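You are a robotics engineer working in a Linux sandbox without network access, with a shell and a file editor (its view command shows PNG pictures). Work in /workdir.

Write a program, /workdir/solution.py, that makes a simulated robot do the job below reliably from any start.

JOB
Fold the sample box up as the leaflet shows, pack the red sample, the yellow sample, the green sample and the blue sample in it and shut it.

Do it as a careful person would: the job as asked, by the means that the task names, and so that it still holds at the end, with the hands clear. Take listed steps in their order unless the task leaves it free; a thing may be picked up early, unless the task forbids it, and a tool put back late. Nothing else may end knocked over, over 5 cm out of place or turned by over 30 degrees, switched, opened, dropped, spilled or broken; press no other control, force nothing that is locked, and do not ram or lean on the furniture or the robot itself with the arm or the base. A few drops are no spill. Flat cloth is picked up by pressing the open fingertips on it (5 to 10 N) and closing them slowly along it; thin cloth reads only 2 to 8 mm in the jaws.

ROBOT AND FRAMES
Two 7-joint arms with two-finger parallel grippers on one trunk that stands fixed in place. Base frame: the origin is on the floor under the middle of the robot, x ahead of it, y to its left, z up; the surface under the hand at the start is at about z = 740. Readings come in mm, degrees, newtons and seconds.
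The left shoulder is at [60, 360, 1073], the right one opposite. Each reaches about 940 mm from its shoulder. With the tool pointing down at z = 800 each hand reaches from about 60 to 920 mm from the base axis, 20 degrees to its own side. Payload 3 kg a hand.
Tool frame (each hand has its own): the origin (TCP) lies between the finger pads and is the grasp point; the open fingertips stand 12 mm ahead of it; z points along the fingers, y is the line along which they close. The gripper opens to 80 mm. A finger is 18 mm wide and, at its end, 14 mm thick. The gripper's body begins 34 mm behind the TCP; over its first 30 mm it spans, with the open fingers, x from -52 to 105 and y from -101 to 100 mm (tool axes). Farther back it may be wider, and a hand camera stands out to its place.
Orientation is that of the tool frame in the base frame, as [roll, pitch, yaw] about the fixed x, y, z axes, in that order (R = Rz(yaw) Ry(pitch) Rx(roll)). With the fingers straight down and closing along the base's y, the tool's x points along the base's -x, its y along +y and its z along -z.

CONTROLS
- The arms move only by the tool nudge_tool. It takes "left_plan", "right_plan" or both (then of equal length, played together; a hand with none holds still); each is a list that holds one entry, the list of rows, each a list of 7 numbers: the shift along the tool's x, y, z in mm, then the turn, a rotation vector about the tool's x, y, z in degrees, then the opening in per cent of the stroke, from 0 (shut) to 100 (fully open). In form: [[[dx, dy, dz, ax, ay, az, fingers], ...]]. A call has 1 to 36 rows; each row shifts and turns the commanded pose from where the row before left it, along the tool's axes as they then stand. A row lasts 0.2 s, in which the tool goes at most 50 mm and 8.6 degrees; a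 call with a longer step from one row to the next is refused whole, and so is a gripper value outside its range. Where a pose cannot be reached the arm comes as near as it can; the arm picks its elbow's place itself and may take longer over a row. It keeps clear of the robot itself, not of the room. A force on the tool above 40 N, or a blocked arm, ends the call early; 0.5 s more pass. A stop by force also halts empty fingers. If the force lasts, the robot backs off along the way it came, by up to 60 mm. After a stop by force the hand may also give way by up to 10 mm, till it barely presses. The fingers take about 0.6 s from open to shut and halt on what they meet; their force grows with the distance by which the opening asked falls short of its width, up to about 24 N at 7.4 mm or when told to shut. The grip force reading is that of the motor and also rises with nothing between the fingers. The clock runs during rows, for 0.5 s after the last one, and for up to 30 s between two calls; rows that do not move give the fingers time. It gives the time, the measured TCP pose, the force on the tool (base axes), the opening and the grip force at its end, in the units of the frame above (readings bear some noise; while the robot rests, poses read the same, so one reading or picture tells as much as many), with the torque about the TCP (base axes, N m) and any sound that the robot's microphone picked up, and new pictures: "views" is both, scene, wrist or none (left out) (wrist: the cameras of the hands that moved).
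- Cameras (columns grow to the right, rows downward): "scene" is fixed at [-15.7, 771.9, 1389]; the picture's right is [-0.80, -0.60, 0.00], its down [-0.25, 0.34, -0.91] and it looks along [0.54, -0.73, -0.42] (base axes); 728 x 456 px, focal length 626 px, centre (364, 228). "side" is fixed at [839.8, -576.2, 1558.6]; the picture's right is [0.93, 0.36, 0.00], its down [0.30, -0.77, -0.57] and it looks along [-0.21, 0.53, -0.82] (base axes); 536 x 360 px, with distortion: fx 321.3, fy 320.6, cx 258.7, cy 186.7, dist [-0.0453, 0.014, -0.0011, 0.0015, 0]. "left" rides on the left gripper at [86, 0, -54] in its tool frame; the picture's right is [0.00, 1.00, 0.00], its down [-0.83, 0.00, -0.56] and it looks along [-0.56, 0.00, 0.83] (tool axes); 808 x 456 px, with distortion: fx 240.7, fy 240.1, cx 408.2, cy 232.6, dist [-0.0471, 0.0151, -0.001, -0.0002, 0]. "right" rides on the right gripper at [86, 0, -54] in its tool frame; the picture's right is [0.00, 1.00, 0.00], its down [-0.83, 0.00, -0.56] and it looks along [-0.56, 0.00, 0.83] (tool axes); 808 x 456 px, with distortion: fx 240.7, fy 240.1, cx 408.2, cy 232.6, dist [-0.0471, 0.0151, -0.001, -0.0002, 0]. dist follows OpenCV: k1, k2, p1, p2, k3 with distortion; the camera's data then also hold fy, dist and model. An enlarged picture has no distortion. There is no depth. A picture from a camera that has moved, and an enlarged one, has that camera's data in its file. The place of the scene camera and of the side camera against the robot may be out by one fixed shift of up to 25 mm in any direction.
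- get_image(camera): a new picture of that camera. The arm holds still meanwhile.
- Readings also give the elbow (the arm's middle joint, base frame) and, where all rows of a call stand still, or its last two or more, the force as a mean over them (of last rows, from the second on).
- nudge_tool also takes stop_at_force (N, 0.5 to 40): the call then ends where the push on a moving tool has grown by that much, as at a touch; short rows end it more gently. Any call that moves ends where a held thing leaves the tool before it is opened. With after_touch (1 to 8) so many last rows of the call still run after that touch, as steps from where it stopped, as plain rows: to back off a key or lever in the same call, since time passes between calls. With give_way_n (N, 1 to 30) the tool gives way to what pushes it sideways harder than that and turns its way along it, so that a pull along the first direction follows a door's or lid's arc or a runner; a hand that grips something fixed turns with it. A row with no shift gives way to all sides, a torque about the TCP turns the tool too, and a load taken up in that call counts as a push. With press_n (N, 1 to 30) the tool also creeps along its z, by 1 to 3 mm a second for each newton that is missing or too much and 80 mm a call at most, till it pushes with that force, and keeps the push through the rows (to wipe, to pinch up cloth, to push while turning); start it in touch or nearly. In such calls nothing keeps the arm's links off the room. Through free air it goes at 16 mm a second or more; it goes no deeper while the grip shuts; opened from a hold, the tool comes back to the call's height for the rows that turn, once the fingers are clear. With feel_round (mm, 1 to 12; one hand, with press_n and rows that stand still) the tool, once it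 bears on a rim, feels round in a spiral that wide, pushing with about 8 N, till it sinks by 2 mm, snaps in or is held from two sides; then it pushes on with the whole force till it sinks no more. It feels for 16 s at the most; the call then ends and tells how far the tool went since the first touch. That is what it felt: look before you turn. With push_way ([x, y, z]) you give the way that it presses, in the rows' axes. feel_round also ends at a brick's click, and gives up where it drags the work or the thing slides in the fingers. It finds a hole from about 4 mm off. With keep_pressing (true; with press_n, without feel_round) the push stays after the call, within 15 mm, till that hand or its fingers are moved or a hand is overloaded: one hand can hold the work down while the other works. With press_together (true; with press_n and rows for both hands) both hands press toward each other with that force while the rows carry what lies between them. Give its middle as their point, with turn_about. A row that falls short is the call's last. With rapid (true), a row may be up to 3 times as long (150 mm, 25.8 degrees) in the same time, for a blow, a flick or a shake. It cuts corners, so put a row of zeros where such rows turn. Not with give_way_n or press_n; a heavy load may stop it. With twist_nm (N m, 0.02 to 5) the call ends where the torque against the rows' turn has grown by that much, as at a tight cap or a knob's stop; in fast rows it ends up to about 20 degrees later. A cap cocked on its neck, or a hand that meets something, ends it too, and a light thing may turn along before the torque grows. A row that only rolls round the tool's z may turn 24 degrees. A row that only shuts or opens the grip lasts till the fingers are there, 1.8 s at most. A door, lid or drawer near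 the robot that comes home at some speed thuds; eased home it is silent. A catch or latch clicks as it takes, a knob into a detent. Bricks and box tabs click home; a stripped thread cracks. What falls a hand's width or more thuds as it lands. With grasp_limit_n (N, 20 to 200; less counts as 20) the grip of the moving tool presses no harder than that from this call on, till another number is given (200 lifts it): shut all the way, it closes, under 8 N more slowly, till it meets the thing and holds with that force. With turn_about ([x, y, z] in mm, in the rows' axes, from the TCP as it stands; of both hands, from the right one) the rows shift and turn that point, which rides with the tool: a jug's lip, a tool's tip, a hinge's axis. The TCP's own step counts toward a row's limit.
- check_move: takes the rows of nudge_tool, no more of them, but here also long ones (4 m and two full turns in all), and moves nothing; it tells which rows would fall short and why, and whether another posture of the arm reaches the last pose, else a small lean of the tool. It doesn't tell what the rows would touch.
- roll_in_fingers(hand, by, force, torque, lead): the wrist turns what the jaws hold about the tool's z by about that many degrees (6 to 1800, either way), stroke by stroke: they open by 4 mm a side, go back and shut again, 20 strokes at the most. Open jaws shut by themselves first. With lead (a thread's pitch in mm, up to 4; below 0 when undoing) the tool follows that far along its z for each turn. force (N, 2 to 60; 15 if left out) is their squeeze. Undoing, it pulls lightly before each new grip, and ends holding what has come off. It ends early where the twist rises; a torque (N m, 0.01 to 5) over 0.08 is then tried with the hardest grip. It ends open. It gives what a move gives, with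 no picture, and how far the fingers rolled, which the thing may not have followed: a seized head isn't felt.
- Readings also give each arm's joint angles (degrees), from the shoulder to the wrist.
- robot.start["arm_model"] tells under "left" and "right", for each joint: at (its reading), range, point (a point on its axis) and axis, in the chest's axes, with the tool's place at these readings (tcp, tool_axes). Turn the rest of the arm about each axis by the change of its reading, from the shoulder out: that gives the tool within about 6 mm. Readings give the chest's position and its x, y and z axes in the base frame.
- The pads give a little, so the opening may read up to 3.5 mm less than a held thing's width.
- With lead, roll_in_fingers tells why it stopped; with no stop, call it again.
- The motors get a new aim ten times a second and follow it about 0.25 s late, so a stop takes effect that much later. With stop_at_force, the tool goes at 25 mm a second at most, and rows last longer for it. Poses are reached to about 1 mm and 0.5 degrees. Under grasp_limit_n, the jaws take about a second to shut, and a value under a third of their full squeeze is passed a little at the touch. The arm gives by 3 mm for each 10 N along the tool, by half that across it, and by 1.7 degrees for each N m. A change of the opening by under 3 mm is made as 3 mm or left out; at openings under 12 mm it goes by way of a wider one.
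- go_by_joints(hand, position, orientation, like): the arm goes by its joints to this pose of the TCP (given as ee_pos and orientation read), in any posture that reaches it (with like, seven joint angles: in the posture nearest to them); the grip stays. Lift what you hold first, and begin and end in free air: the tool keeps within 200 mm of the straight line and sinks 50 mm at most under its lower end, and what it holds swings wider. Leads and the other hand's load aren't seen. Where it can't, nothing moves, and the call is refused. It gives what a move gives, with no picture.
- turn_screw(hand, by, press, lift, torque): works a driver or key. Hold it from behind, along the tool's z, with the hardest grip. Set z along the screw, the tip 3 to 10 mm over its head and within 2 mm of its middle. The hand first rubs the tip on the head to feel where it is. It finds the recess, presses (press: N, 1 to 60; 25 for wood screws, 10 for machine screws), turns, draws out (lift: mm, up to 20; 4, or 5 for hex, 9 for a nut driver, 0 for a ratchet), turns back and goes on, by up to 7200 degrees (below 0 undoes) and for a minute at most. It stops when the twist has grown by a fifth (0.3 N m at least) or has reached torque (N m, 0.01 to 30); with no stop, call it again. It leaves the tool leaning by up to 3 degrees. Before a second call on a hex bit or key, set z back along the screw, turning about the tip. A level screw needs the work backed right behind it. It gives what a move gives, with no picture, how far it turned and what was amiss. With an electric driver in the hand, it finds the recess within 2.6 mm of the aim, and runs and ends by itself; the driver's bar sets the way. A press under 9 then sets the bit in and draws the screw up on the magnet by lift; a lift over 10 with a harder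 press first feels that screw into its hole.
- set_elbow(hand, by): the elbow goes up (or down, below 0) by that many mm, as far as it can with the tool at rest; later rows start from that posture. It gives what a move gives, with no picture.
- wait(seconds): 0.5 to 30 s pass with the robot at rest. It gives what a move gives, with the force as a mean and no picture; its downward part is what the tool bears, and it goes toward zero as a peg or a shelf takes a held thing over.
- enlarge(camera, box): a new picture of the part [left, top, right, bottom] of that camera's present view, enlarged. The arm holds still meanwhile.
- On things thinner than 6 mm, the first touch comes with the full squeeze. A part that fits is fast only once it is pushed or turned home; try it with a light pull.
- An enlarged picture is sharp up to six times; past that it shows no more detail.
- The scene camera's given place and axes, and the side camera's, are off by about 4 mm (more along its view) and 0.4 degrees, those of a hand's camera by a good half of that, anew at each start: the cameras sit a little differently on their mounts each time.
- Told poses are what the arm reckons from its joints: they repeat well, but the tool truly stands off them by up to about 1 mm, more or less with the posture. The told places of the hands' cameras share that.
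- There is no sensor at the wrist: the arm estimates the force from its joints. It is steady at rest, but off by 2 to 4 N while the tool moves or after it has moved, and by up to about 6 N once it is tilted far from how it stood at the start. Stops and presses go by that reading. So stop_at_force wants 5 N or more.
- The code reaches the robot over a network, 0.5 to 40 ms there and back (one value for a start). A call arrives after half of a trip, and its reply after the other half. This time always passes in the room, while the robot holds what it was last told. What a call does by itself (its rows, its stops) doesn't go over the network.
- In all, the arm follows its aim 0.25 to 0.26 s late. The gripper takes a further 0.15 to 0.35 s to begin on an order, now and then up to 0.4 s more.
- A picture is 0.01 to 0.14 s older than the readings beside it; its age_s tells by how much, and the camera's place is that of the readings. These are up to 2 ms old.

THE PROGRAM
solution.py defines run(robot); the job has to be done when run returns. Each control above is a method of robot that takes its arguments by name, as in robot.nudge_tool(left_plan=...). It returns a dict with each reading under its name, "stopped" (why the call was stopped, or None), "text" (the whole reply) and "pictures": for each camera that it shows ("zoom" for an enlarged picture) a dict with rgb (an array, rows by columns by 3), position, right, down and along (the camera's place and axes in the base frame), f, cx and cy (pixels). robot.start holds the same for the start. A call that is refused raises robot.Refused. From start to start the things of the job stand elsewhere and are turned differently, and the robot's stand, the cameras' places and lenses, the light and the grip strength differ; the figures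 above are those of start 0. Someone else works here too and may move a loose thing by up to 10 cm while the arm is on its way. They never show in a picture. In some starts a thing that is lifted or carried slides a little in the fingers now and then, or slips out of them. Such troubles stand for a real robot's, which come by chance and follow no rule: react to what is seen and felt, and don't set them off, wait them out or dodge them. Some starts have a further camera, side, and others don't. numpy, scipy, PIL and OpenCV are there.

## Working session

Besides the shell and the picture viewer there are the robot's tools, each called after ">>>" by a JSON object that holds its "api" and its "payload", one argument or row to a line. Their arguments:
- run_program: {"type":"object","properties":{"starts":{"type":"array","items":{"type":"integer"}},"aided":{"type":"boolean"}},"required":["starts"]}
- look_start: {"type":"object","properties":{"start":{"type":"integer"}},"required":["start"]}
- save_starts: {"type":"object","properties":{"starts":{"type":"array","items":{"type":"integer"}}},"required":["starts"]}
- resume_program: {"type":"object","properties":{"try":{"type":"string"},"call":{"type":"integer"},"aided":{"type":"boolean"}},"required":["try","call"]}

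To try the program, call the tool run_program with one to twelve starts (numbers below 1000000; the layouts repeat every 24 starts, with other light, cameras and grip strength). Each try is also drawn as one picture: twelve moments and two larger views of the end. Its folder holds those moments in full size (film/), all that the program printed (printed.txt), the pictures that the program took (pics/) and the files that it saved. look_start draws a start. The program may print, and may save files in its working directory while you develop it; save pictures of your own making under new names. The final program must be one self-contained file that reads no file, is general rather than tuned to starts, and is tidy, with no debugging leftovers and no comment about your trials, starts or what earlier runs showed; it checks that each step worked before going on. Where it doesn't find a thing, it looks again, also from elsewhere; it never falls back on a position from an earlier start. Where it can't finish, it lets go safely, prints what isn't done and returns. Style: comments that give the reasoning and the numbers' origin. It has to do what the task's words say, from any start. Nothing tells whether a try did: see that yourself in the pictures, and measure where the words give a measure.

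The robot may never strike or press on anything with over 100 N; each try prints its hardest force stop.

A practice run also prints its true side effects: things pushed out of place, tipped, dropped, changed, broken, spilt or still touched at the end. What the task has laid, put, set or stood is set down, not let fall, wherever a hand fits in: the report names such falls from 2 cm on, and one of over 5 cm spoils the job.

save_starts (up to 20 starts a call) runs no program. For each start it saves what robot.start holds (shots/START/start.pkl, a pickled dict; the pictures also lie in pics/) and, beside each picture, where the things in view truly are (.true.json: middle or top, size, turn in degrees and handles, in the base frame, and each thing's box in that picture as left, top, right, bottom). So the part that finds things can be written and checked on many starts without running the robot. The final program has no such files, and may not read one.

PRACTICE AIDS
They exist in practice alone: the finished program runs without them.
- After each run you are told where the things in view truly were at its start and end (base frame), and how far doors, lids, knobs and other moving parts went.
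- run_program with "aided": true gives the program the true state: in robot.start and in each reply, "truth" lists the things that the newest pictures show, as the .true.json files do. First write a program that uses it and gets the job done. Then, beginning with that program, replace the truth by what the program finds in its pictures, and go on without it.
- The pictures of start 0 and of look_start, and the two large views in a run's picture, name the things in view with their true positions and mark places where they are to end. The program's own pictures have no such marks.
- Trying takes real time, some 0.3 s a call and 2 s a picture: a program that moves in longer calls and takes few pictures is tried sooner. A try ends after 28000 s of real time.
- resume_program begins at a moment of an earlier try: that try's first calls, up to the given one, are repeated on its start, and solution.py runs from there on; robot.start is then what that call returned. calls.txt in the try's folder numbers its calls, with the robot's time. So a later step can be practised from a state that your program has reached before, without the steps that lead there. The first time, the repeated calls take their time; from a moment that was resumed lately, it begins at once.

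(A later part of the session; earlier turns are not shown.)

```bash
cd /workdir; cat src/60_rig.py src/65_plan.py
```

```text
# ---------------------------------------------------------------------------
# Moving the arms
#
# A waypoint is (position, axes, opening in mm) in the box frame; None keeps a part
# as it is. The two arms reckon their places up to 3 mm apart, so the right arm sets
# the frame and the left one gets an offset.
# ---------------------------------------------------------------------------

HANDS = ("left", "right")
OTHER = {"left": "right", "right": "left"}
SHOULDER = {"left": vec(60, 360, 1073), "right": vec(60, -360, 1073)}
YAW_MIDDLE = {"left": -88, "right": 68}  # the last joint turns 165 degrees either way of this
TIP = 12.0          # fingertips ahead of the TCP
FINGER = 13.2       # a fingertip's thickness
FINGER_HALF = 8.75  # half its width
STIFFNESS = 2.3     # N for each mm that the aim lies under a surface
STAY = (None, None, None)


class Slipped(Trouble):
    """What the hand carried has left it."""


def lean_and_yaw(hand, axes):
    """Split an orientation into a lean (rotation vector) and a yaw within the wrist's range."""
    back = -axes[:, 2]
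    across = np.cross(Z, back)
    size = np.linalg.norm(across)
    lean = across / size * np.arctan2(size, back[2]) if size > 1e-9 else np.zeros(3)
    upright = Rotation.from_rotvec(-lean).as_matrix() @ axes @ DOWN
    yaw = np.degrees(np.arctan2(upright[1, 0], upright[0, 0]))
    return lean, YAW_MIDDLE[hand] + wrap(yaw - YAW_MIDDLE[hand])


def rows_needed(hand, start, end, step, turn):
    (lean0, yaw0), (lean1, yaw1) = lean_and_yaw(hand, start[1]), lean_and_yaw(hand, end[1])
    angle = np.degrees(np.linalg.norm(lean1 - lean0)) + abs(yaw1 - yaw0)
    return int(max(1, np.ceil(np.linalg.norm(end[0] - start[0]) / step), np.ceil(angle / turn)))


def between(hand, start, end, count):
    """Poses from start to end; the yaw goes the way that stays within the wrist's range."""
    (lean0, yaw0), (lean1, yaw1) = lean_and_yaw(hand, start[1]), lean_and_yaw(hand, end[1])
    return [(start[0] + (end[0] - start[0]) * f,
             Rotation.from_rotvec(lean0 + (lean1 - lean0) * f).as_matrix() @ tool(yaw0 + (yaw1 - yaw0) * f),
             end[2]) for f in np.arange(1, count + 1) / count]


def as_rows(start, poses):
    return [[float(n) for n in (*(a[1].T @ (b[0] - a[0])),
                                *Rotation.from_matrix(a[1].T @ b[1]).as_rotvec(degrees=True), b[2] / 0.8)]
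            for a, b in zip([start] + poses, poses)]


def tip_drop(axes):
    """From the TCP to the lowest line of the fingertips, for a hand that leans edgewise."""
    return axes @ vec(-7.5 * np.clip(axes[2, 0] * 50, -1, 1), 0, TIP)


class Rig:
    def __init__(self, robot):
        self.robot = robot
        self.reading = robot.start
        self.box = Box({})
        self.mount = {hand: np.zeros(8) for hand in HANDS}
        self.sink = {hand: 0.0 for hand in HANDS}  # how much too high each arm reckons itself
        self.aim = {hand: (*self.told(hand), float(np.clip(self.width(hand), 0, 80))) for hand in HANDS}
        self.clicks = 0

    # -- readings --

    def note(self, reply):
        if "left_ee_pos" in reply:
            self.reading = reply
        self.clicks += sum(line.count("click") for line in reply["text"].splitlines()
                           if line.startswith("heard"))
        return reply

    def told(self, hand):
        return (vec(*self.reading[hand + "_ee_pos"]),
                Rotation.from_euler("xyz", self.reading[hand + "_orientation"], degrees=True).as_matrix())

    def offset(self, hand):
        return vec(*self.mount[hand][6:], -self.sink[hand])

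    def at(self, hand):
        """The measured TCP in the box frame."""
        return self.box.from_base(self.told(hand)[0] + self.offset(hand))

    def aimed(self, hand):
        """The commanded waypoint."""
        position, axes, opening = self.aim[hand]
        return self.box.from_base(position + self.offset(hand)), self.box.axes.T @ axes, opening

    def width(self, hand):
        return self.reading[hand + "_width"]

    def force(self, hand):
        return self.box.axes.T @ vec(*self.reading[hand + "_ft_force"])

    def local(self, position, axes, opening=None):
        """A waypoint from a pose in the base frame."""
        return self.box.from_base(position), self.box.axes.T @ axes, opening

    def view(self, hand):
        picture = self.note(self.robot.get_image(camera=hand))["pictures"][hand]
        own, other = ((self.told(h)[0] + self.offset(h), self.told(h)[1], self.width(h))
                      for h in (hand, OTHER[hand]))
        return View(picture, self.mount[hand], own, other)

    def wait(self, seconds):
        self.note(self.robot.wait(seconds=seconds))

    # -- motion --

    def sync(self, hand):
        """Count further rows from where the hand really is, which cancels its lag."""
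        self.aim[hand] = (*self.told(hand), self.aim[hand][2])

    def resolve(self, hand, waypoint, last):
        position, axes, opening = waypoint
        return (last[0] if position is None else self.box.to_base(position) - self.offset(hand),
                last[1] if axes is None else self.box.axes @ axes,
                last[2] if opening is None else float(opening))

    def paths(self, routes, step, turn):
        """One pose for each row; hands that move together reach their waypoints together."""
        paths = {hand: [self.aim[hand]] for hand in routes}
        for waypoints in zip(*routes.values()):
            ends = {h: self.resolve(h, w, paths[h][-1]) for h, w in zip(routes, waypoints)}
            count = max(rows_needed(h, paths[h][-1], ends[h], step, turn) for h in routes)
            for hand in routes:
                paths[hand] += between(hand, paths[hand][-1], ends[hand], count)
        return {hand: path[1:] for hand, path in paths.items()}

    def go_both(self, routes, step=40, turn=8, hold=0, carrying=False, **options):
        """Move through waypoints at step mm a row, then stand for hold rows.

        Returns whether a touch asked for with stop_at_force has ended the move.
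        """
        paths = {h: path + path[-1:] * hold for h, path in self.paths(routes, step, turn).items()}
        resumed = 0
        while all(paths.values()):
            plans = {h + "_plan": [as_rows(self.aim[h], path[:36])] for h, path in paths.items()}
            reply = self.note(self.robot.nudge_tool(**plans, **options))
            stopped, done = reply["stopped"], 36
            fell_short = "short by" in reply["text"]
            for hand, path in paths.items():
                self.aim[hand] = path[:36][-1]
                position, axes = self.told(hand)
                off = np.linalg.norm(position - self.aim[hand][0])
                twisted = np.degrees(Rotation.from_matrix(axes.T @ self.aim[hand][1]).magnitude())
                if stopped or fell_short or "press_n" in options:
                    self.sync(hand)
                if fell_short and not stopped and (off > 12 or twisted > 4):
                    raise Trouble(f"the {hand} hand cannot reach its place")
            if stopped and "left the tool" in stopped:
                if carrying:
                    raise Slipped(stopped)
                # Card that slides off a finger is reported like a lost load: carry on.
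                resumed += 1
                row = re.search(r"row (\d+)", stopped)
                done = int(row.group(1)) - 1 if row else 0
                if resumed > 8:
                    raise Trouble(stopped)
            elif stopped and "stop_at_force" in options:
                return True
            elif stopped:
                raise Trouble(stopped)
            paths = {hand: path[done:] for hand, path in paths.items()}
        return False

    def reaches(self, hand, route):
        """Whether the robot says that the hand can follow this route."""
        rows = as_rows(self.aim[hand], self.paths({hand: route}, 200, 45)[hand])
        return "would fall short" not in self.robot.check_move(**{hand + "_plan": [rows]})["text"]

    def go(self, hand, *waypoints, **options):
        return self.go_both({hand: waypoints}, **options)

    def shift(self, hand, by, **options):
        return self.go(hand, (self.aimed(hand)[0] + by, None, None), **options)

    def grip(self, hand, opening, **options):
        self.go(hand, (None, None, opening), hold=3, **options)

    def rise(self, hand, height, **options):
        """Straight up, so that no finger drags over the card."""
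        self.shift(hand, max(0.0, height - self.aimed(hand)[0][2]) * Z, **options)

    def hover(self, hand, waypoint, height, **options):
        """Up, then across to stand over a waypoint."""
        here, (position, axes, opening) = self.aimed(hand)[0], waypoint
        height = max(height, position[2])
        self.go(hand, (vec(*here[:2], max(height, here[2])), None, None),
                (vec(*position[:2], height), axes, opening), **options)

    def descend(self, hand, waypoint):
        """Down onto a waypoint, feeling the last of the way: a sample may have come to lie there."""
        position, axes, opening = waypoint
        above = min(self.aimed(hand)[0][2], max(position[2] + 15, SAMPLE_HEIGHT + 2 * TIP))
        self.go(hand, (vec(*position[:2], above), axes, opening), step=25)
        self.sync(hand)
        if self.go(hand, waypoint, step=5, stop_at_force=10) and self.at(hand)[2] > position[2] + 5:
            raise Trouble(f"something lies under the {hand} hand")

    def way(self, hand, direction):
        return [float(n) for n in self.aimed(hand)[1].T @ unit(direction)]
# ---------------------------------------------------------------------------
# Planning how a sample is taken and where it is put
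# ---------------------------------------------------------------------------

# Two rows of two. The 19 mm between the rows take a finger opened by 3 mm, and the
# rows keep clear of the inner wall (v = 64) and of the back ears.
SLOTS = {"red": (40, -23), "yellow": (40, 21), "green": (-40, -23), "blue": (-40, 21)}


class Grasp:
    """A way to take a sample, given in the sample's frame.

    The hand may lean about its closing line (pitch) or a little across it (roll), grip
    off the middle, or come askew, so that the closing jaws turn the sample into line.
    """

    def __init__(self, endwise, flipped, pitch, roll, offset, askew):
        yaw = 90 * endwise + 180 * flipped
        self.axes = rot(Z, yaw) @ rot(Y, pitch) @ rot(X, roll) @ DOWN
        # The walls are straight up to 20 mm; an end is solid only at the arch above them.
        self.point = vec(offset, 0, 24 if endwise else 20)
        self.askew = askew
        self.size = SAMPLE_LENGTH if endwise else SAMPLE_WIDTH
        self.openings = (80,) if endwise else (60,) if askew else (50, 38)
        # Only a plain grip with the palm nearly level fits into the box.
        self.packs = not (endwise or roll or offset or askew) and abs(pitch) <= 10
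        self.cost = abs(pitch) / 10 + abs(roll) / 5 + abs(offset) / 20 + abs(askew) / 10 + 6 * endwise

    def held(self, sample):
        """The tool's pose with the sample in its jaws."""
        return sample.to_base(self.point), rot(Z, sample.yaw) @ self.axes

    def before(self, sample):
        position, axes = self.held(sample)
        return position, rot(Z, self.askew) @ axes

    def palm_is_clear(self):
        palm = lattice([-24, 0, 24], [-12, 0, 12], [-34]) @ self.axes.T + self.point
        return np.all((palm[:, 2] > SAMPLE_HEIGHT + 3) | (np.abs(palm[:, 0]) > SAMPLE_LENGTH / 2 + 3))


def make_grasps():
    pitches = range(-40, 41, 10)
    ways = np.vstack([lattice([0], [0, 1], pitches, [-10, 0, 10], [-18, 0, 18], range(-40, 41, 20)),
                      lattice([1], [0, 1], pitches, [-10, 0, 10], [0], [0])])
    return sorted((g for g in (Grasp(*way) for way in ways) if g.palm_is_clear()), key=lambda g: g.cost)


GRASPS = make_grasps()


HAND_POINTS = np.vstack([
    lattice(np.linspace(-24, 24, 5), np.linspace(-100, 100, 21), [-34]),             # palm
    lattice([-32, 32], np.linspace(-102, 102, 9), [-55, -95]),                       # body
    lattice([-52], [-17, 0, 17], [-46, -80]),                                        # its plug
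    lattice([74, 97], [-15, 0, 15], [-47]), lattice([112], [-15, 0, 15], [-68]),     # camera
    [(48 * c, 48 * s, z) for c, s in map(cos_sin, range(0, 360, 45)) for z in (-120, -170, -230)]])
BALL = 62 * np.array([(c * r, s * r, z) for c, s in map(cos_sin, range(0, 360, 45))
                      for r, z in ((1, 0), (0.7, -0.7))])


def finger_points(opening):
    """The outer faces of the fingers, which flare from 18 mm above the tip."""
    profile = [(1, TIP), (7, TIP), (FINGER, TIP), (19, -14), (25, -22)]
    return np.array([(x, s * (opening / 2 + y), z) for y, z in profile for s in (-1, 1) for x in (-9, 0, 9)])


def wrist_centre(hand, position, axes):
    """From the arm model: 207 mm behind the TCP and 88 mm aside, toward the shoulder."""
    flange = position - 207 * axes[:, 2]
    toward = SHOULDER[hand] + 200 * Z - flange
    return flange + 88 * unit(toward - axes[:, 2] * (toward @ axes[:, 2]))


def arm_points(hand, position, axes, opening):
    wrist = wrist_centre(hand, position, axes)
    forearm = wrist + 130 * unit(SHOULDER[hand] + 200 * Z - wrist)
    return np.vstack([np.vstack([HAND_POINTS, finger_points(opening)]) @ axes.T + position,
                      wrist + BALL, forearm + BALL])


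def within_reach(hand, position, axes):
    """The stretched arm holds the wrist 715 mm from the shoulder; keep 15 mm in hand."""
    stretch = np.linalg.norm(wrist_centre(hand, position, axes) - SHOULDER[hand])
    bearing = np.degrees(np.arctan2(*(position - SHOULDER[hand])[1::-1]))
    last_joint = lean_and_yaw(hand, axes)[1] - YAW_MIDDLE[hand] - bearing + (-22 if hand == "left" else 22)
    return 320 < stretch < 700 and abs(last_joint) < 140


class Clearance:
    """Heights of all that a hand must miss, widened by a tight and by a roomy margin."""

    def __init__(self, table, box, samples):
        self.level = table.level
        loose = np.zeros(GRID.shape[:2], np.float32)
        for solid, axes, origin, _ in box.solids():
            low, high = solid.outline.min(0), solid.outline.max(0)
            points = lattice(np.arange(low[0], high[0] + 1, 3), np.arange(low[1], high[1] + 1, 3), [0])
            points = points[solid.holds(points)] @ axes.T + origin
            np.maximum.at(loose, cells(points), points[:, 2] + CARD / 2 - self.level)
        for sample in samples:
            points = sample.to_base(lattice(np.linspace(-35, 35, 25), np.linspace(-11, 11, 9), [SAMPLE_HEIGHT]))
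            np.maximum.at(loose, cells(points), points[:, 2] - self.level)
        fixed = table.heights.astype(np.float32)
        self.tight, self.roomy = (np.maximum(cv2.dilate(loose, disc(near)), cv2.dilate(fixed, disc(far)))
                                  for near, far in ((4, 8), (12, 24)))

    def above(self, heights, points, gap):
        return np.all(points[:, 2] - self.level > heights[cells(points)] + gap)

    def cost(self, hand, position, axes, opening):
        """0 with room to spare, 3 if tight, None if the arm cannot stand there."""
        if not within_reach(hand, position, axes):
            return None
        points = arm_points(hand, position, axes, opening)
        return 0 if self.above(self.roomy, points, 2) else 3 if self.above(self.tight, points, 2) else None

    def passes(self, hand, position, axes, opening):
        """Whether the arm, and a sample that may hang in its jaws, go by with room to spare."""
        load = lattice(np.linspace(-40, 40, 9), np.linspace(-40, 40, 9), [-30]) + position
        return self.above(self.tight, np.vstack([arm_points(hand, position, axes, opening), load]), 10)


def holds_on(sample, clearance, grasps=GRASPS, enough=10):
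    """The plainest ways to take a sample: (cost, hand, grasp, opening)."""
    ways = []
    for grasp in grasps:
        if len(ways) >= enough and grasp.cost > ways[enough - 1][0]:
            break
        for hand in HANDS:
            costs = [(clearance.cost(hand, *grasp.before(sample), opening), opening) for opening in grasp.openings]
            costs = [(cost + 0.5 * (opening < 50), opening) for cost, opening in costs if cost is not None]
            if costs:
                cost, opening = min(costs)
                ways.append((cost + grasp.cost, hand, grasp, opening))
        ways.sort(key=lambda way: way[0])
    return ways[:enough]


def plan_into_box(sample, slot, box, clearance):
    """Plans (hand, grasp, opening, target) that take a sample straight to its slot."""
    foot = box.to_base((*slot, CARD))
    plans = []
    for cost, hand, grasp, opening in holds_on(sample, clearance, [g for g in GRASPS if g.packs]):
        for target in (Sample(foot, box["yaw"] + turn) for turn in (0, 180)):
            if within_reach(hand, *grasp.held(target)):
                turn = np.diff([lean_and_yaw(hand, grasp.held(s)[1])[1] for s in (sample, target)])[0]
                plans.append((cost + abs(turn) / 180, (hand, grasp, opening, target)))
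    return [plan for _, plan in sorted(plans, key=lambda p: p[0])]


def plan_to_park(sample, table, clearance, busy):
    """Plans that set a sample down outside the busy area, best where the right hand can pack it."""
    ways = holds_on(sample, clearance)
    free = ~busy & (clearance.roomy < CARD / 2)
    upright = [grasp for grasp in GRASPS if grasp.cost == 0]
    footprint = lattice(np.linspace(-36, 36, 7), [-12, 0, 12], [0])
    spots = []
    for x, y, yaw in lattice(np.arange(table.edge + 25, table.edge + 420, 15),
                             np.arange(table.left_end - 25, table.left_end - 420, -15), range(0, 180, 30)):
        spot = Sample((x, y, table.level), yaw)
        corners = spot.to_base(footprint)
        if ways and free[cells(corners)].all() and all(table.holds(c, 12) for c in corners[[0, 2, -3, -1]]):
            again = [cost + 4 * (hand == "left") for hand in HANDS for grasp in upright
                     for cost in [clearance.cost(hand, *grasp.held(spot), 50)] if cost is not None]
            spots.append((min(again, default=7) + np.linalg.norm(spot.foot - sample.foot) / 150, spot))
    plans = []
    for spot_cost, spot in sorted(spots, key=lambda s: s[0]):
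        for cost, hand, grasp, opening in ways:
            for target in (spot, Sample(spot.foot, spot.yaw + 180)):
                room = clearance.cost(hand, *grasp.held(target), opening)
                if room is not None:
                    plans.append((cost + spot_cost + room, (hand, grasp, opening, target)))
        if len(plans) > 60:
            break
    return [plan for _, plan in sorted(plans, key=lambda p: p[0])]


def busy_area(start, work, margin=8):
    """Cells that the blank sweeps on its way to the work place, or fingers visit there."""
    blank = lattice(np.arange(-140, 141, 3), np.arange(-290, 173, 3), [0])
    blank = blank[in_blank(blank)]
    busy = np.zeros(GRID.shape[:2], bool)
    for f in np.linspace(0, 1, 12):
        busy[cells(start.changed({k: start[k] + f * (work[k] - start[k]) for k in "xy"}).to_base(blank))] = True
        busy[cells(work.changed({"yaw": f * start["yaw"]}).to_base(blank))] = True
    u, v, _ = np.moveaxis(work.from_base(np.dstack([GRID, GRID[..., 0]])), -1, 0)
    busy |= (np.abs(u) < 260) & (v < -30)    # the sides' and wings' work
    busy |= (np.abs(u) < 140) & (v < 125)    # the ears'
    busy |= (np.abs(u) < 12) & (v < 206)     # the inner wall's
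    return ndimage.binary_dilation(busy, disc(margin))


def in_the_way(sample, busy):
    return busy[cells(sample.to_base(lattice(np.linspace(-36, 36, 7), [-12, 12], [0])))].any()


def choose_work_place(table, box, samples):
    """Where to fold: square to the robot, in reach of both arms and with room all round.

    The far wing is out of reach beyond x = 620, and the left hand's holds beyond
    y = -250. The hands stand out 260 mm past the middle at the front wall, the fingers
    330 mm at the lid. Within that, as few samples as may be should need moving.
    """
    x = np.clip(table.edge + 70, 595, 620)
    low = max(table.right_end + 330, -250)
    high = max(low, min(table.left_end - 260, -150))

    def bother(work):
        busy = busy_area(box, work)
        return sum(in_the_way(sample, busy) for sample in samples) + abs(work["y"] + 170) / 200

    return min((box.changed({"x": x, "y": y, "yaw": 0.0}) for y in np.linspace(low, high, 5)), key=bother)
```

```bash
cd /workdir; cat src/70_look.py src/72_pack.py
```

```text
# ---------------------------------------------------------------------------
# Looking
# ---------------------------------------------------------------------------

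PLACE = {"x": 4, "y": 4, "yaw": 2}


def borne_out(box, views, which=ALL_RIMS):
    """A right fit finds about nine edge points in ten, a wrong one under half."""
    found, expected = support(box, views, which)
    return expected >= 25 and found > 0.6 * expected


def fit_box(box, views, scans):
    """The box as these views show it, or None. scans maps doubtful creases to their ranges."""
    sure = ALL_RIMS[~rims_carried_by(scans)]
    for search in (False, True):
        if search:
            box = relocate(box, views, 120, 120, 40)
        box = refine(box, views, PLACE, which=sure)
        fit = box
        for name, (low, high) in scans.items():
            fit = scan_crease(fit, views, name, low, high)
        creases = {name: 3 for name in fit.state if name in PANELS}
        fit = refine(fit, views, {**PLACE, **creases}, (4, 3, 2))
        if borne_out(fit, views):
            return fit
    return None


def glance(rig, hands, scans=None):
    """Bring the box up to date from where the hands are. Returns how far it moved, or None."""
    box = fit_box(rig.box, [rig.view(hand) for hand in hands], scans or {})
    if box is None:
        return None
    marks = [(0, -150, 0), (0, 150, 0)]
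    moved = np.linalg.norm(box.to_base(marks) - rig.box.to_base(marks), axis=1).max()
    rig.box = box
    return moved


def stand_clear(rig, hand):
    """Up and to the hand's own side, over nothing that stands tall."""
    side = 1 if hand == "left" else -1
    rig.rise(hand, 150)
    place = vec(520, rig.box["y"] + 30 + side * 300, rig.box["z"] + 260)
    rig.hover(hand, rig.local(place, DOWN), 0)


def inspect(rig, scans=None, height=190):
    """Look the whole box over with the right hand's camera, from more sides if need be."""
    stand_clear(rig, "left")
    views = []
    for yaw in (0, 90, 180, 45):
        rig.hover("right", (vec(-20, -50, height), tool(yaw), 80), height, hold=1)
        views.insert(0, rig.view("right"))
        box = fit_box(rig.box, views[:2], scans or {}) if len(views) > 1 else None
        if box:
            rig.box = box
            return views
    raise Trouble("the box is not to be seen")


def come_over(rig, hand, waypoint, height=110):
    """Stand over a waypoint and look once more, since the box may have been moved meanwhile."""
    for _ in range(3):
        rig.hover(hand, waypoint, height, hold=1)
        moved = glance(rig, [hand])
        if moved is None or moved < 5:
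            return


def hold_down(rig, hand, u, v, axes, opening=80, newtons=27, top=CARD, height=110):
    """Pin the card with the fingertips, and stay so: the arm is a spring."""
    touch = vec(u, v, top) - tip_drop(axes)
    come_over(rig, hand, (touch, axes, opening), height)
    rig.descend(hand, (touch + 2 * Z, axes, opening))
    unloaded = rig.force(hand)[2]
    rig.go(hand, (touch - 0.8 * newtons / STIFFNESS * Z, None, None), step=3, hold=2)
    if abs(rig.at(hand)[2] - touch[2]) > 4:
        raise Trouble(f"the {hand} hand does not find the card where it should be")
    missing = newtons - (rig.force(hand)[2] - min(unloaded, 0))
    rig.shift(hand, -np.clip(missing / STIFFNESS, 0, 6) * Z, step=2, hold=1)


def feel_height(rig, hand, u, v, axes):
    """How much higher than reckoned the flat card lies, by a touch."""
    come_over(rig, hand, (vec(u, v, 40), axes, 80), 90)
    rig.go(hand, (vec(u, v, 40), None, None), step=25)
    if not rig.go(hand, (vec(u, v, -10), None, None), step=3, stop_at_force=7):
        raise Trouble("no table under the box")
    rig.shift(hand, -4 * Z, step=2, hold=1)
    error = rig.at(hand)[2] - TIP - CARD
    rig.rise(hand, 90)
    return error


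def calibrate(rig, hand, position, yaws):
    """Views of the flat blank with the wrist turned, which part the camera's errors from its place."""
    views = []
    for yaw in yaws:
        rig.hover(hand, (position, tool(yaw), 80), position[2], hold=1)
        views.append(rig.view(hand))
    return views


def fit_camera(rig, hand, views):
    """Fit a hand's camera and the blank together; None if they do not agree in every view."""
    box = refine(rig.box, views, {"x": 10, "y": 10, "yaw": 3}, (12, 8, 5, 3, 2), [rig.mount[hand]])
    if all(borne_out(box, [view]) for view in views):
        return box
    rig.mount[hand][:] = 0
    return None


def find_blank(rig):
    """Find the flat blank, which lies in front of the right arm with its lid to the right."""
    for x, y in ((560, -300), (560, -150), (620, -420)):
        rig.go_both({"left": [rig.local(vec(560, y + 450, 1050), DOWN, 80)],
                     "right": [rig.local(vec(x, y, 1050), DOWN, 80)]}, hold=1)
        views = [rig.view("right"), rig.view("left")]
        guess = Box({"x": x + 120, "y": y + 150, "z": rig.box["z"], "yaw": 0})
        box = relocate(guess, views[:1], 150, 280, 45)
        found, expected = support(box, views[:1], reach=5.0)
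        if found > 0.6 * expected > 60:
            rig.box = box
            # Shut, the fingers hide other parts of the table than open.
            rig.go_both({hand: [(None, None, 0)] for hand in HANDS}, hold=4)
            return views + [rig.view(hand) for hand in HANDS]
    raise Trouble("the flat box is not to be seen")


def survey(rig):
    """Find the blank, the table's height and both cameras' errors. Returns the views from above."""
    rig.box = Box({"z": 740.0})  # the height given for the table, until it has been touched
    for _ in range(3):
        overview = find_blank(rig)
        stand_clear(rig, "left")
        views = calibrate(rig, "right", vec(-20, -50, 180), (0, 180, 90))
        box = fit_camera(rig, "right", views)
        if box is None:
            continue
        rig.box = box
        rig.box = box.changed({"z": box["z"] + feel_height(rig, "right", 0, 0, tool(90))})
        rig.box = fit_camera(rig, "right", views) or rig.box
        stand_clear(rig, "right")
        box = fit_camera(rig, "left", calibrate(rig, "left", vec(-70, 150, 180), (0, -180, -90)))
        if box is not None and np.linalg.norm(rig.box.origin - box.origin) < 7:
            rig.mount["left"][6:] += (rig.box.origin - box.origin)[:2]
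            return overview
    raise Trouble("the cameras' pictures of the flat box do not agree")
# ---------------------------------------------------------------------------
# Moving the samples
# ---------------------------------------------------------------------------

class Job:
    """All that is known of the table and the samples."""

    def __init__(self, robot):
        self.rig = Rig(robot)
        self.table = self.work = None
        self.samples = {}

    def clearance(self, without=None):
        others = [sample for name, sample in self.samples.items() if name != without]
        return Clearance(self.table, self.rig.box, others)

    def is_packed(self, name):
        """Both ends lie within the walls."""
        ends = self.rig.box.from_base(self.samples[name].to_base([(-34, 0, 0), (34, 0, 0)]))
        return np.all(np.abs(ends[:, :2]) < (HALF_U, 62))

    def see(self, name, views, near=None):
        """Update a sample from these views. Returns whether it was found."""
        def plausible(foot):
            """On the job's own table, short of the tray of pots at its right end."""
            return (self.table.holds(foot, -25) and foot[1] > self.table.right_end + 30
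                    and (near is None or np.linalg.norm((foot - near)[:2]) < 140))

        box = self.rig.box
        found = find_sample(name, views, box, self.table.level, plausible)
        if found and np.all(np.abs(box.from_base(found.foot)[:2]) < (HALF_U, HALF_V)):
            found = find_sample(name, views, box, self.table.level + CARD, plausible)
        if found:
            self.samples[name] = found
        return found is not None


def stand_aside(rig, hand):
    """Out of the other hand's way, wherever on the table that works."""
    side = 1 if hand == "left" else -1
    rig.rise(hand, HIGH + 50)
    rig.hover(hand, rig.local(vec(440, side * 470, rig.box["z"] + HIGH + 50), DOWN), 0)


def search(job, name):
    """Look for a sample from above, from one place after another along the table."""
    rig, table = job.rig, job.table
    for x, y, yaw in ((40, -90, 0), (40, -300, 0), (130, -200, 60), (130, -200, -60), (40, -500, 0)):
        position = vec(table.edge + x, table.left_end + y, table.level + 300)
        hand = "right" if position[1] < 50 else "left"
        stand_aside(rig, OTHER[hand])
        rig.hover(hand, rig.local(position, tool(yaw), 80), 300, hold=1)
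        if job.see(name, [rig.view(hand)]):
            return
    raise Trouble(f"the {name} sample is not to be seen")


def travel_height(hand, start, end, clearance, least):
    """The lowest height at which the hand, and a sample under it, miss everything on their way."""
    count = rows_needed(hand, start, end, 15, 10)
    for height in np.arange(least, 330, 20):
        ends = [(vec(*pose[0][:2], clearance.level + height), *pose[1:]) for pose in (start, end)]
        if all(clearance.passes(hand, *pose) for pose in between(hand, *ends, count)):
            return height
    return 330


def come_above(job, name, hand, grasp, opening):
    """Stand over a sample and see it from close by. Returns whether it still lies as planned for."""
    rig, planned = job.rig, job.samples[name]
    pose = (*grasp.before(planned), opening)
    stand_aside(rig, OTHER[hand])
    height = travel_height(hand, rig.aim[hand], pose, job.clearance(), 130)
    rig.hover(hand, rig.local(*pose), height)
    for above in (110, 45):
        rig.go(hand, rig.local(pose[0] + above * Z, *pose[1:]), step=25, hold=1)
        if not job.see(name, [rig.view(hand)], planned.foot):
            search(job, name)
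            return False
        # A sample looks alike from either end; keep the end that the plan counts on.
        seen = job.samples[name]
        seen.yaw = planned.yaw + wrap(seen.yaw - planned.yaw, 180)
        if np.linalg.norm(seen.foot - planned.foot) > 10 or abs(seen.yaw - planned.yaw) > 15:
            return False
        pose = (*grasp.before(seen), opening)
    return True


def carry(job, name, plan):
    """Take a sample and set it down at the plan's target. Returns whether it got there."""
    rig, (hand, grasp, opening, target) = job.rig, plan
    if not come_above(job, name, hand, grasp, opening):
        return False
    sample, clearance = job.samples[name], job.clearance(name)
    if rig.go(hand, rig.local(*grasp.before(sample), opening), step=5, stop_at_force=10):
        rig.rise(hand, 110, step=20)
        return False
    rig.grip(hand, 0)
    width = rig.width(hand)
    held, placed = ((*grasp.held(s), 0) for s in (sample, target))
    try:
        if abs(width - grasp.size) > 9:
            raise Slipped(f"the jaws stand {width:.0f} mm apart")
        # As low as may be, in case it slips.
        height = travel_height(hand, (*held[:2], width), (*placed[:2], width), clearance, 40)
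        rig.rise(hand, height, step=10, carrying=True)
        rig.hover(hand, rig.local(*placed), height, step=25, turn=6, carrying=True)
        if rig.width(hand) < width - 9:
            raise Slipped("the jaws are empty")
        # Down till it bears, since it may have slid in the fingers.
        rig.go(hand, rig.local(placed[0] + 16 * Z, placed[1]), step=10, carrying=True)
        rig.sync(hand)
        rig.go(hand, rig.local(placed[0] - 5 * Z, placed[1]), step=3, stop_at_force=6, carrying=True)
    except Slipped as slip:
        print(f"the {name} sample: {slip}")
        rig.grip(hand, opening)
        rig.rise(hand, 130, step=20)
        if not job.see(name, [rig.view(hand)]):
            search(job, name)
        return False
    rig.grip(hand, min(80, width + 8))
    rig.rise(hand, 110, step=12)
    job.samples[name] = target
    rig.grip(hand, 80)
    if not job.see(name, [rig.view(hand)], target.foot):
        search(job, name)
    return True


def feasible(job, name, plans):
    """The first plan whose poses the arm itself says it reaches, or None."""
    rig, sample = job.rig, job.samples[name]
    for plan in plans[:8]:
        hand, grasp, opening, target = plan
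        stand_aside(rig, OTHER[hand])
        route = [rig.local(position + above * Z, axes, opening)
                 for position, axes in (grasp.before(sample), grasp.held(target)) for above in (110, 0, 110)]
        if rig.reaches(hand, route):
            return plan
    return None


def clear_the_way(job):
    """Set aside the samples that lie where the blank or the fingers will come."""
    tight, busy = (busy_area(job.rig.box, job.work, margin) for margin in (8, 16))
    for _ in range(10):
        names = [name for name, sample in job.samples.items() if in_the_way(sample, tight)]
        if not names:
            return
        for name in sorted(names, key=lambda name: -job.samples[name].foot[1]):
            plan = feasible(job, name, plan_to_park(job.samples[name], job.table, job.clearance(name), busy))
            if plan:
                carry(job, name, plan)
                break
    raise Trouble("a sample stays in the way")


def keep_clear(job, views):
    """Follow the samples while the box is folded, since someone may move one into the way."""
    if not any(job.is_packed(name) for name in HUES):
        for name in HUES:
            job.see(name, views, job.samples[name].foot)
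        clear_the_way(job)


def pack(job, name):
    """Straight into the box, or first to a better place if it lies badly for that."""
    rig = job.rig
    for _ in range(8):
        if job.is_packed(name):
            return
        sample, clearance = job.samples[name], job.clearance(name)
        around = np.zeros(GRID.shape[:2], bool)
        around[cells(rig.box.to_base(lattice(range(-115, 116, 2), range(-300, 96, 2), [0])))] = True
        plan = (feasible(job, name, plan_into_box(sample, SLOTS[name], rig.box, clearance))
                or feasible(job, name, plan_to_park(sample, job.table, clearance, around)))
        if plan:
            carry(job, name, plan)
        else:
            search(job, name)
    raise Trouble(f"packing the {name} sample")
```

```bash
cd /workdir; cat src/75_fold.py
```

```text
# ---------------------------------------------------------------------------
# Folding the tray: sides, ears, front wall
#
# A crease springs back: held for 8 s it keeps about 0.59 of the angle it was bent to,
# so each one is bent well past where it is to stand. One hand pins the card meanwhile.
# ---------------------------------------------------------------------------

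SET_TIME = 8.0


def let_go(rig):
    """Open what pinches, then lift both hands together, which keeps the arms apart."""
    for hand in HANDS:
        rig.sync(hand)
        if rig.aim[hand][2] < rig.width(hand) - 2:
            rig.grip(hand, min(80, rig.width(hand) + 30))
    lift = np.clip(150 - min(rig.at(hand)[2] for hand in HANDS), 30, 140)
    for move in (vec(0, 0, lift), vec(0, 60, 0)):
        with suppress(Trouble):
            rig.go_both({hand: [(rig.aimed(hand)[0] + move * vec(1, side, 1), None, None)]
                         for hand, side in zip(HANDS, (1, -1))}, step=15)


def insist(job, what, step, done, scans, height=190):
    """Repeat a step until what is seen after it is as it should be."""
    for _ in range(4):
        if done():
            return
        try:
            step()
        except Trouble as trouble:
            print(f"{what}: {trouble}")
            let_go(job.rig)
        keep_clear(job, inspect(job.rig, scans, height))
    if not done():
        raise Trouble(what)


def step_off(rig, worker, height=65):
    """The working hand leaves sideways first: rising, the holder would meet its forearm."""
    rig.rise(worker, height, step=20)
    rig.shift(worker, vec(0, 110 if worker == "left" else -110, 30))
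    rig.rise(OTHER[worker], 110, step=20)


def slide_blank(rig, work):
    """Drag the blank to the work place under the fingertips, which grip better than the table.

    One hand shifts it; turning takes two, set wide apart. Either creeps by a fifth.
    """
    for _ in range(6):
        gap = work.origin - rig.box.origin
        turn = wrap(work["yaw"] - rig.box["yaw"])
        if np.linalg.norm(gap) < 6 and abs(turn) < 1.5:
            return
        if np.linalg.norm(gap) > 25 or abs(turn) < 1.5:
            stand_clear(rig, "left")
            hold_down(rig, "right", 0, 0, tool(90), newtons=12)
            rig.shift("right", 1.15 * (work.origin - rig.box.origin) @ rig.box.axes, step=8)
            hands, changes = ["right"], {"x": work["x"], "y": work["y"]}
        else:
            hold_down(rig, "right", 0, -140, tool(90), newtons=12)
            hold_down(rig, "left", 0, 140, tool(-90), newtons=12)
            gap = (work.origin - rig.box.origin) @ rig.box.axes
            turn = wrap(work["yaw"] - rig.box["yaw"])

            def route(hand):
                position, axes, _ = rig.aimed(hand)
                return sweep(lambda f: (rot(Z, f * turn) @ position + f * gap, rot(Z, f * turn) @ axes, None),
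                             0, 1.1, 4)

            rig.go_both({hand: route(hand) for hand in HANDS}, step=6, turn=3)
            hands, changes = HANDS, {key: work[key] for key in PLACE}
        rig.go_both({hand: [(rig.aimed(hand)[0] + 100 * Z, None, None)] for hand in hands}, step=20)
        rig.box = rig.box.changed(changes)
        inspect(rig)
    raise Trouble("the blank does not come to the work place")


def buckle_up(rig, hand, toward, radius):
    """Raise a flat panel by its cut edge, against which a fingertip stands on the table.

    No finger gets under card that lies flat, but pressed edge-on with 12 N the card
    sticks to the finger and follows it round an arc about the crease. Returns whether it
    did: a finger that has lost the edge is carried on far past the arc's end.
    """
    press = {"press_n": 12, "push_way": rig.way(hand, toward), "keep_pressing": True}
    rig.go(hand, STAY, hold=6, **press)
    start = rig.aimed(hand)[0]

    def arc(angle):
        c, s = cos_sin(angle)
        return start + radius * ((1 - c) * toward + s * Z), None, None

    rig.go(hand, *sweep(arc, 0, 63, 21), hold=10, **press)
    return (rig.at(hand) - arc(63)[0]) @ toward < 40


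def raise_side(rig, s):
    name = ("side", s)
    axes = tool(90, 15 + 3 * s, -Y)  # leaning away from the other arm

    def pusher(out, z):
        """The finger's outer face so far beyond the crease, its tip so high."""
        return vec(s * (HALF_U + out + FINGER), -55, z + 0.2) - tip_drop(axes), axes, 0

    def against(angle):
        """The fingertip's edge on the side's outer face, 33 mm from the crease."""
        c, n = cos_sin(angle)
        return pusher(33 * c + CARD / 2 * n, CARD / 2 + 33 * n - CARD / 2 * c)

    rig.hover("right", pusher(56, 0), 110)
    hold_down(rig, "left", -5 - s * 25, 58, tool(-90, 8, Y))
    glance(rig, ["right"])
    if rig.box[name] < 20:
        # Aimed a little low, the tip stands firmly on the table, or past its edge under the card.
        rig.descend("right", pusher(51, -2.5))
        if not buckle_up(rig, "right", -s * X, SIDE):
            raise Trouble("the finger has slipped off the card's edge")
        rig.hover("right", pusher(58, 0), 80)
    rig.descend("right", pusher(58, 15))
    rig.go("right", *(pusher(*p) for p in ((56, 4), (38, 4), (30, 14), (20, 24), (10, 30))),
           *sweep(against, 70, 130, 6), step=5)
    rig.go("right", *sweep(against, 130, 168, 6), step=4)
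    rig.wait(SET_TIME)
    rig.go("right", *sweep(against, 168, 80, 8), pusher(25, 36), step=10)
    step_off(rig, "right")
    # Bent this far, the side drags its ears over the flat walls, which splays them.
    rig.box = rig.box.changed({name: 87, ("ear", s, 1): -20, ("ear", s, -1): -20})


def turn_ear(rig, s, t):
    """Sweep an ear round with the edge of one pad of the open hand."""
    name = ("ear", s, t)
    hinge, sense = vec(s * HALF_U, t * EAR_V, 19), s * t
    # At the front the camera is turned away from the other hand.
    flip = 180 * (s > 0 and t > 0)
    pad = np.sign(rot(Z, sense * 60) @ (s * X) @ tool(flip - 30 * sense)[:, 1])
    corners = lattice([-FINGER_HALF, FINGER_HALF], [pad * 40, pad * (40 + FINGER)], [0])

    def against(angle):
        """Behind a splayed ear the hand is turned further, or its other finger would meet the side."""
        axes = tool(flip - sense * max(30, 18 - 0.6 * angle))
        turn = rot(Z, sense * angle)
        along, outward = turn @ (t * Y), turn @ (s * X)
        corner = min(corners @ axes.T, key=lambda corner: corner @ outward)
        return hinge + 38 * along + CARD / 2 * outward - corner, axes, 80

    start = -52  # 20 degrees beyond the furthest that an ear is splayed
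    rig.hover("right", (vec(s * 100, -60, 0), against(start)[1], 80), 110)
    hold_down(rig, "left", -s * 48 * (t > 0), 162, tool(-90, 14, Y), opening=50)
    rig.go("right", (vec(s * 100, -60, 70), None, None))
    come_over(rig, "right", against(start), 70)
    rig.descend("right", against(start))
    # A long hold would let the side sag, which the ear's crease pulls on.
    rig.go("right", *sweep(against, start, 150, 20), step=10)
    rig.wait(1)
    rig.go("right", *sweep(against, 150, 60, 6), step=15)
    step_off(rig, "right")
    rig.box = rig.box.changed({name: 81})


def inner_wall_end(front, roll):
    """The (v, z) of the inner wall's outer face at its end; its upper crease takes 3/4 of the roll."""
    angles = {"front": front, "top": 0.75 * roll, "inner": 0.25 * roll}
    return on_panel("inner", angles, (0, HALF_V + WALL + WALL_TOP + INNER, -CARD / 2))[1:]


def outer_finger(v, z, opening):
    """The left hand with the outer face of its finger on the box's side at v, its tip z high."""
    return vec(0, v + FINGER + opening / 2, z + TIP), tool(0), opening


def lift_inner_wall(rig):
    rig.hover("left", outer_finger(172, 0, 0), 110)
    hold_down(rig, "right", 0, -150, tool(90))
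    glance(rig, ["left"])
    rig.descend("left", outer_finger(172, 0, 0))
    buckle_up(rig, "left", -Y, 47)
    here = rig.aimed("left")[0]
    rig.go("left", (here + vec(0, 5, 15), None, None), (here + vec(0, 60, 15), None, None), step=10)
    rig.sync("left")
    rig.rise("right", 110, step=20)
    rig.box = rig.box.changed({"top": 21})


def raise_front(rig):
    """Push the front wall up by the inner wall's end, along a path on which that does not slip."""
    def against(front, roll, opening):
        v, z = inner_wall_end(front, roll)
        return outer_finger(v, max(2, z - 12), opening)

    rig.hover("left", outer_finger(174, 4, 0), 110)
    hold_down(rig, "right", 0, -58, tool(90, 6, -Y))
    glance(rig, ["left"])
    rig.descend("left", outer_finger(174, 4, 0))
    # Opening the hand moves its palm away from the wall's end and from the other hand.
    path = ((0, 28, 0), (11, 32, 0), (22, 38, 14), (32, 45, 26), (45, 50, 38), (60, 55, 38), (72, 55, 38))
    rig.go("left", *(against(*p) for p in path), step=5)
    rig.wait(5)
    rig.go("left", against(60, 50, 38), outer_finger(150, 80, 38), step=10)
    rig.rise("right", 110, step=20)
    rig.box = rig.box.changed({"front": 39, "top": 23, "inner": 1})


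def roll_inner_wall(rig):
    """Roll the inner wall over the ears and squeeze it till its tabs stand over their slots."""
    def fork(inner, outer, z):
        """The pads at these v, the TCP so high."""
        return vec(0, (inner + outer) / 2, z), None, outer - inner

    rig.hover("left", outer_finger(150, 72, 38), 120)
    hold_down(rig, "right", 0, -125, tool(90))
    glance(rig, ["left"])
    rig.descend("left", outer_finger(150, 72, 38))
    # Pressing down rather than in keeps the front wall near 80 degrees and bends the
    # upper crease. Further in, the wall would push the ears into the inner wall's way.
    path = ((110, 72), (92, 76), (75, 76), (62, 72), (54, 66), (50, 60), (48, 54), (47, 48))
    rig.go("left", *(outer_finger(v, z, 38) for v, z in path), step=5)
    # The outer finger now backs the front wall while the other bends the second crease,
    # then takes a new, low hold and draws the tabs along the base.
    path = ((54, 88, 58), (47, 84, 55), (45, 80, 50), (46, 77, 44), (49, 75, 38), (53, 75, 33),
            (44, 76, 32), (34, 76, 28), (34, 76, 22), (38, 75, 19), (44, 74, 18),
            (50, 74, 17), (56, 73.5, 17), (62, 73.5, 17), (68, 73.5, 17))
    for p in path:
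        rig.go("left", fork(*p), step=3, hold=3)
    rig.grip("left", 0)
    # The tabs scrape along the base and come in slowly, till the three layers measure 9.3 mm.
    for _ in range(15):
        if rig.width("left") < 9.8:
            break
        rig.go("left", STAY, hold=10)
    # With the grip eased to 9 N the palm presses the wall's top down past the fingers.
    rig.shift("left", -5 * Z, step=3, hold=5)
    rig.go("left", (None, None, 6), hold=8)
    rig.shift("left", -9 * Z, step=3, hold=6)
    rig.go("left", (rig.aimed("left")[0] + 12 * Z, None, 50), hold=3)
    rig.rise("left", 110, step=20)
    rig.rise("right", 110, step=20)
    rig.box = rig.box.changed({"front": 89.5, "top": 79, "inner": 100, **dict.fromkeys(SIDES, 90),
                               ("ear", 1, 1): 90, ("ear", -1, 1): 90})


def press_tabs_home(rig):
    """Press on the wall's top with 20 N; each tab clicks."""
    stand_clear(rig, "right")
    come_over(rig, "left", (vec(0, 68, 63), tool(0), 0), 110)
    rig.descend("left", (vec(0, 68, 63), tool(0), 0))
    rig.go("left", (vec(0, 68, 48), None, None), step=2, hold=3)
    rig.rise("left", 110, step=20)
    rig.box = rig.box.changed({"top": 87, "inner": 92})


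def fold_tray(job):
    rig = job.rig
    for s in (1, -1):
        insist(job, "raising a side", lambda: raise_side(rig, s), lambda: rig.box["side", s] > 78,
               {("side", s): (-2, 110), ("ear", s, 1): (-50, 10), ("ear", s, -1): (-50, 10)})
    for name in EARS:
        insist(job, "turning an ear in", lambda: turn_ear(rig, *name[1:]),
               lambda: rig.box[name] > 68, {name: (-40, 130)})
    insist(job, "lifting the inner wall", lambda: lift_inner_wall(rig),
           lambda: rig.box["top"] > 12, {"top": (-4, 70)})
    insist(job, "raising the front wall", lambda: raise_front(rig),
           lambda: rig.box["front"] > 25, {"front": (-2, 80)})
    insist(job, "rolling the inner wall in", lambda: roll_inner_wall(rig),
           lambda: rig.box["front"] > 84, {"front": (20, 95)})
    insist(job, "locking the front wall", lambda: press_tabs_home(rig), lambda: rig.clicks > 0, {})
```

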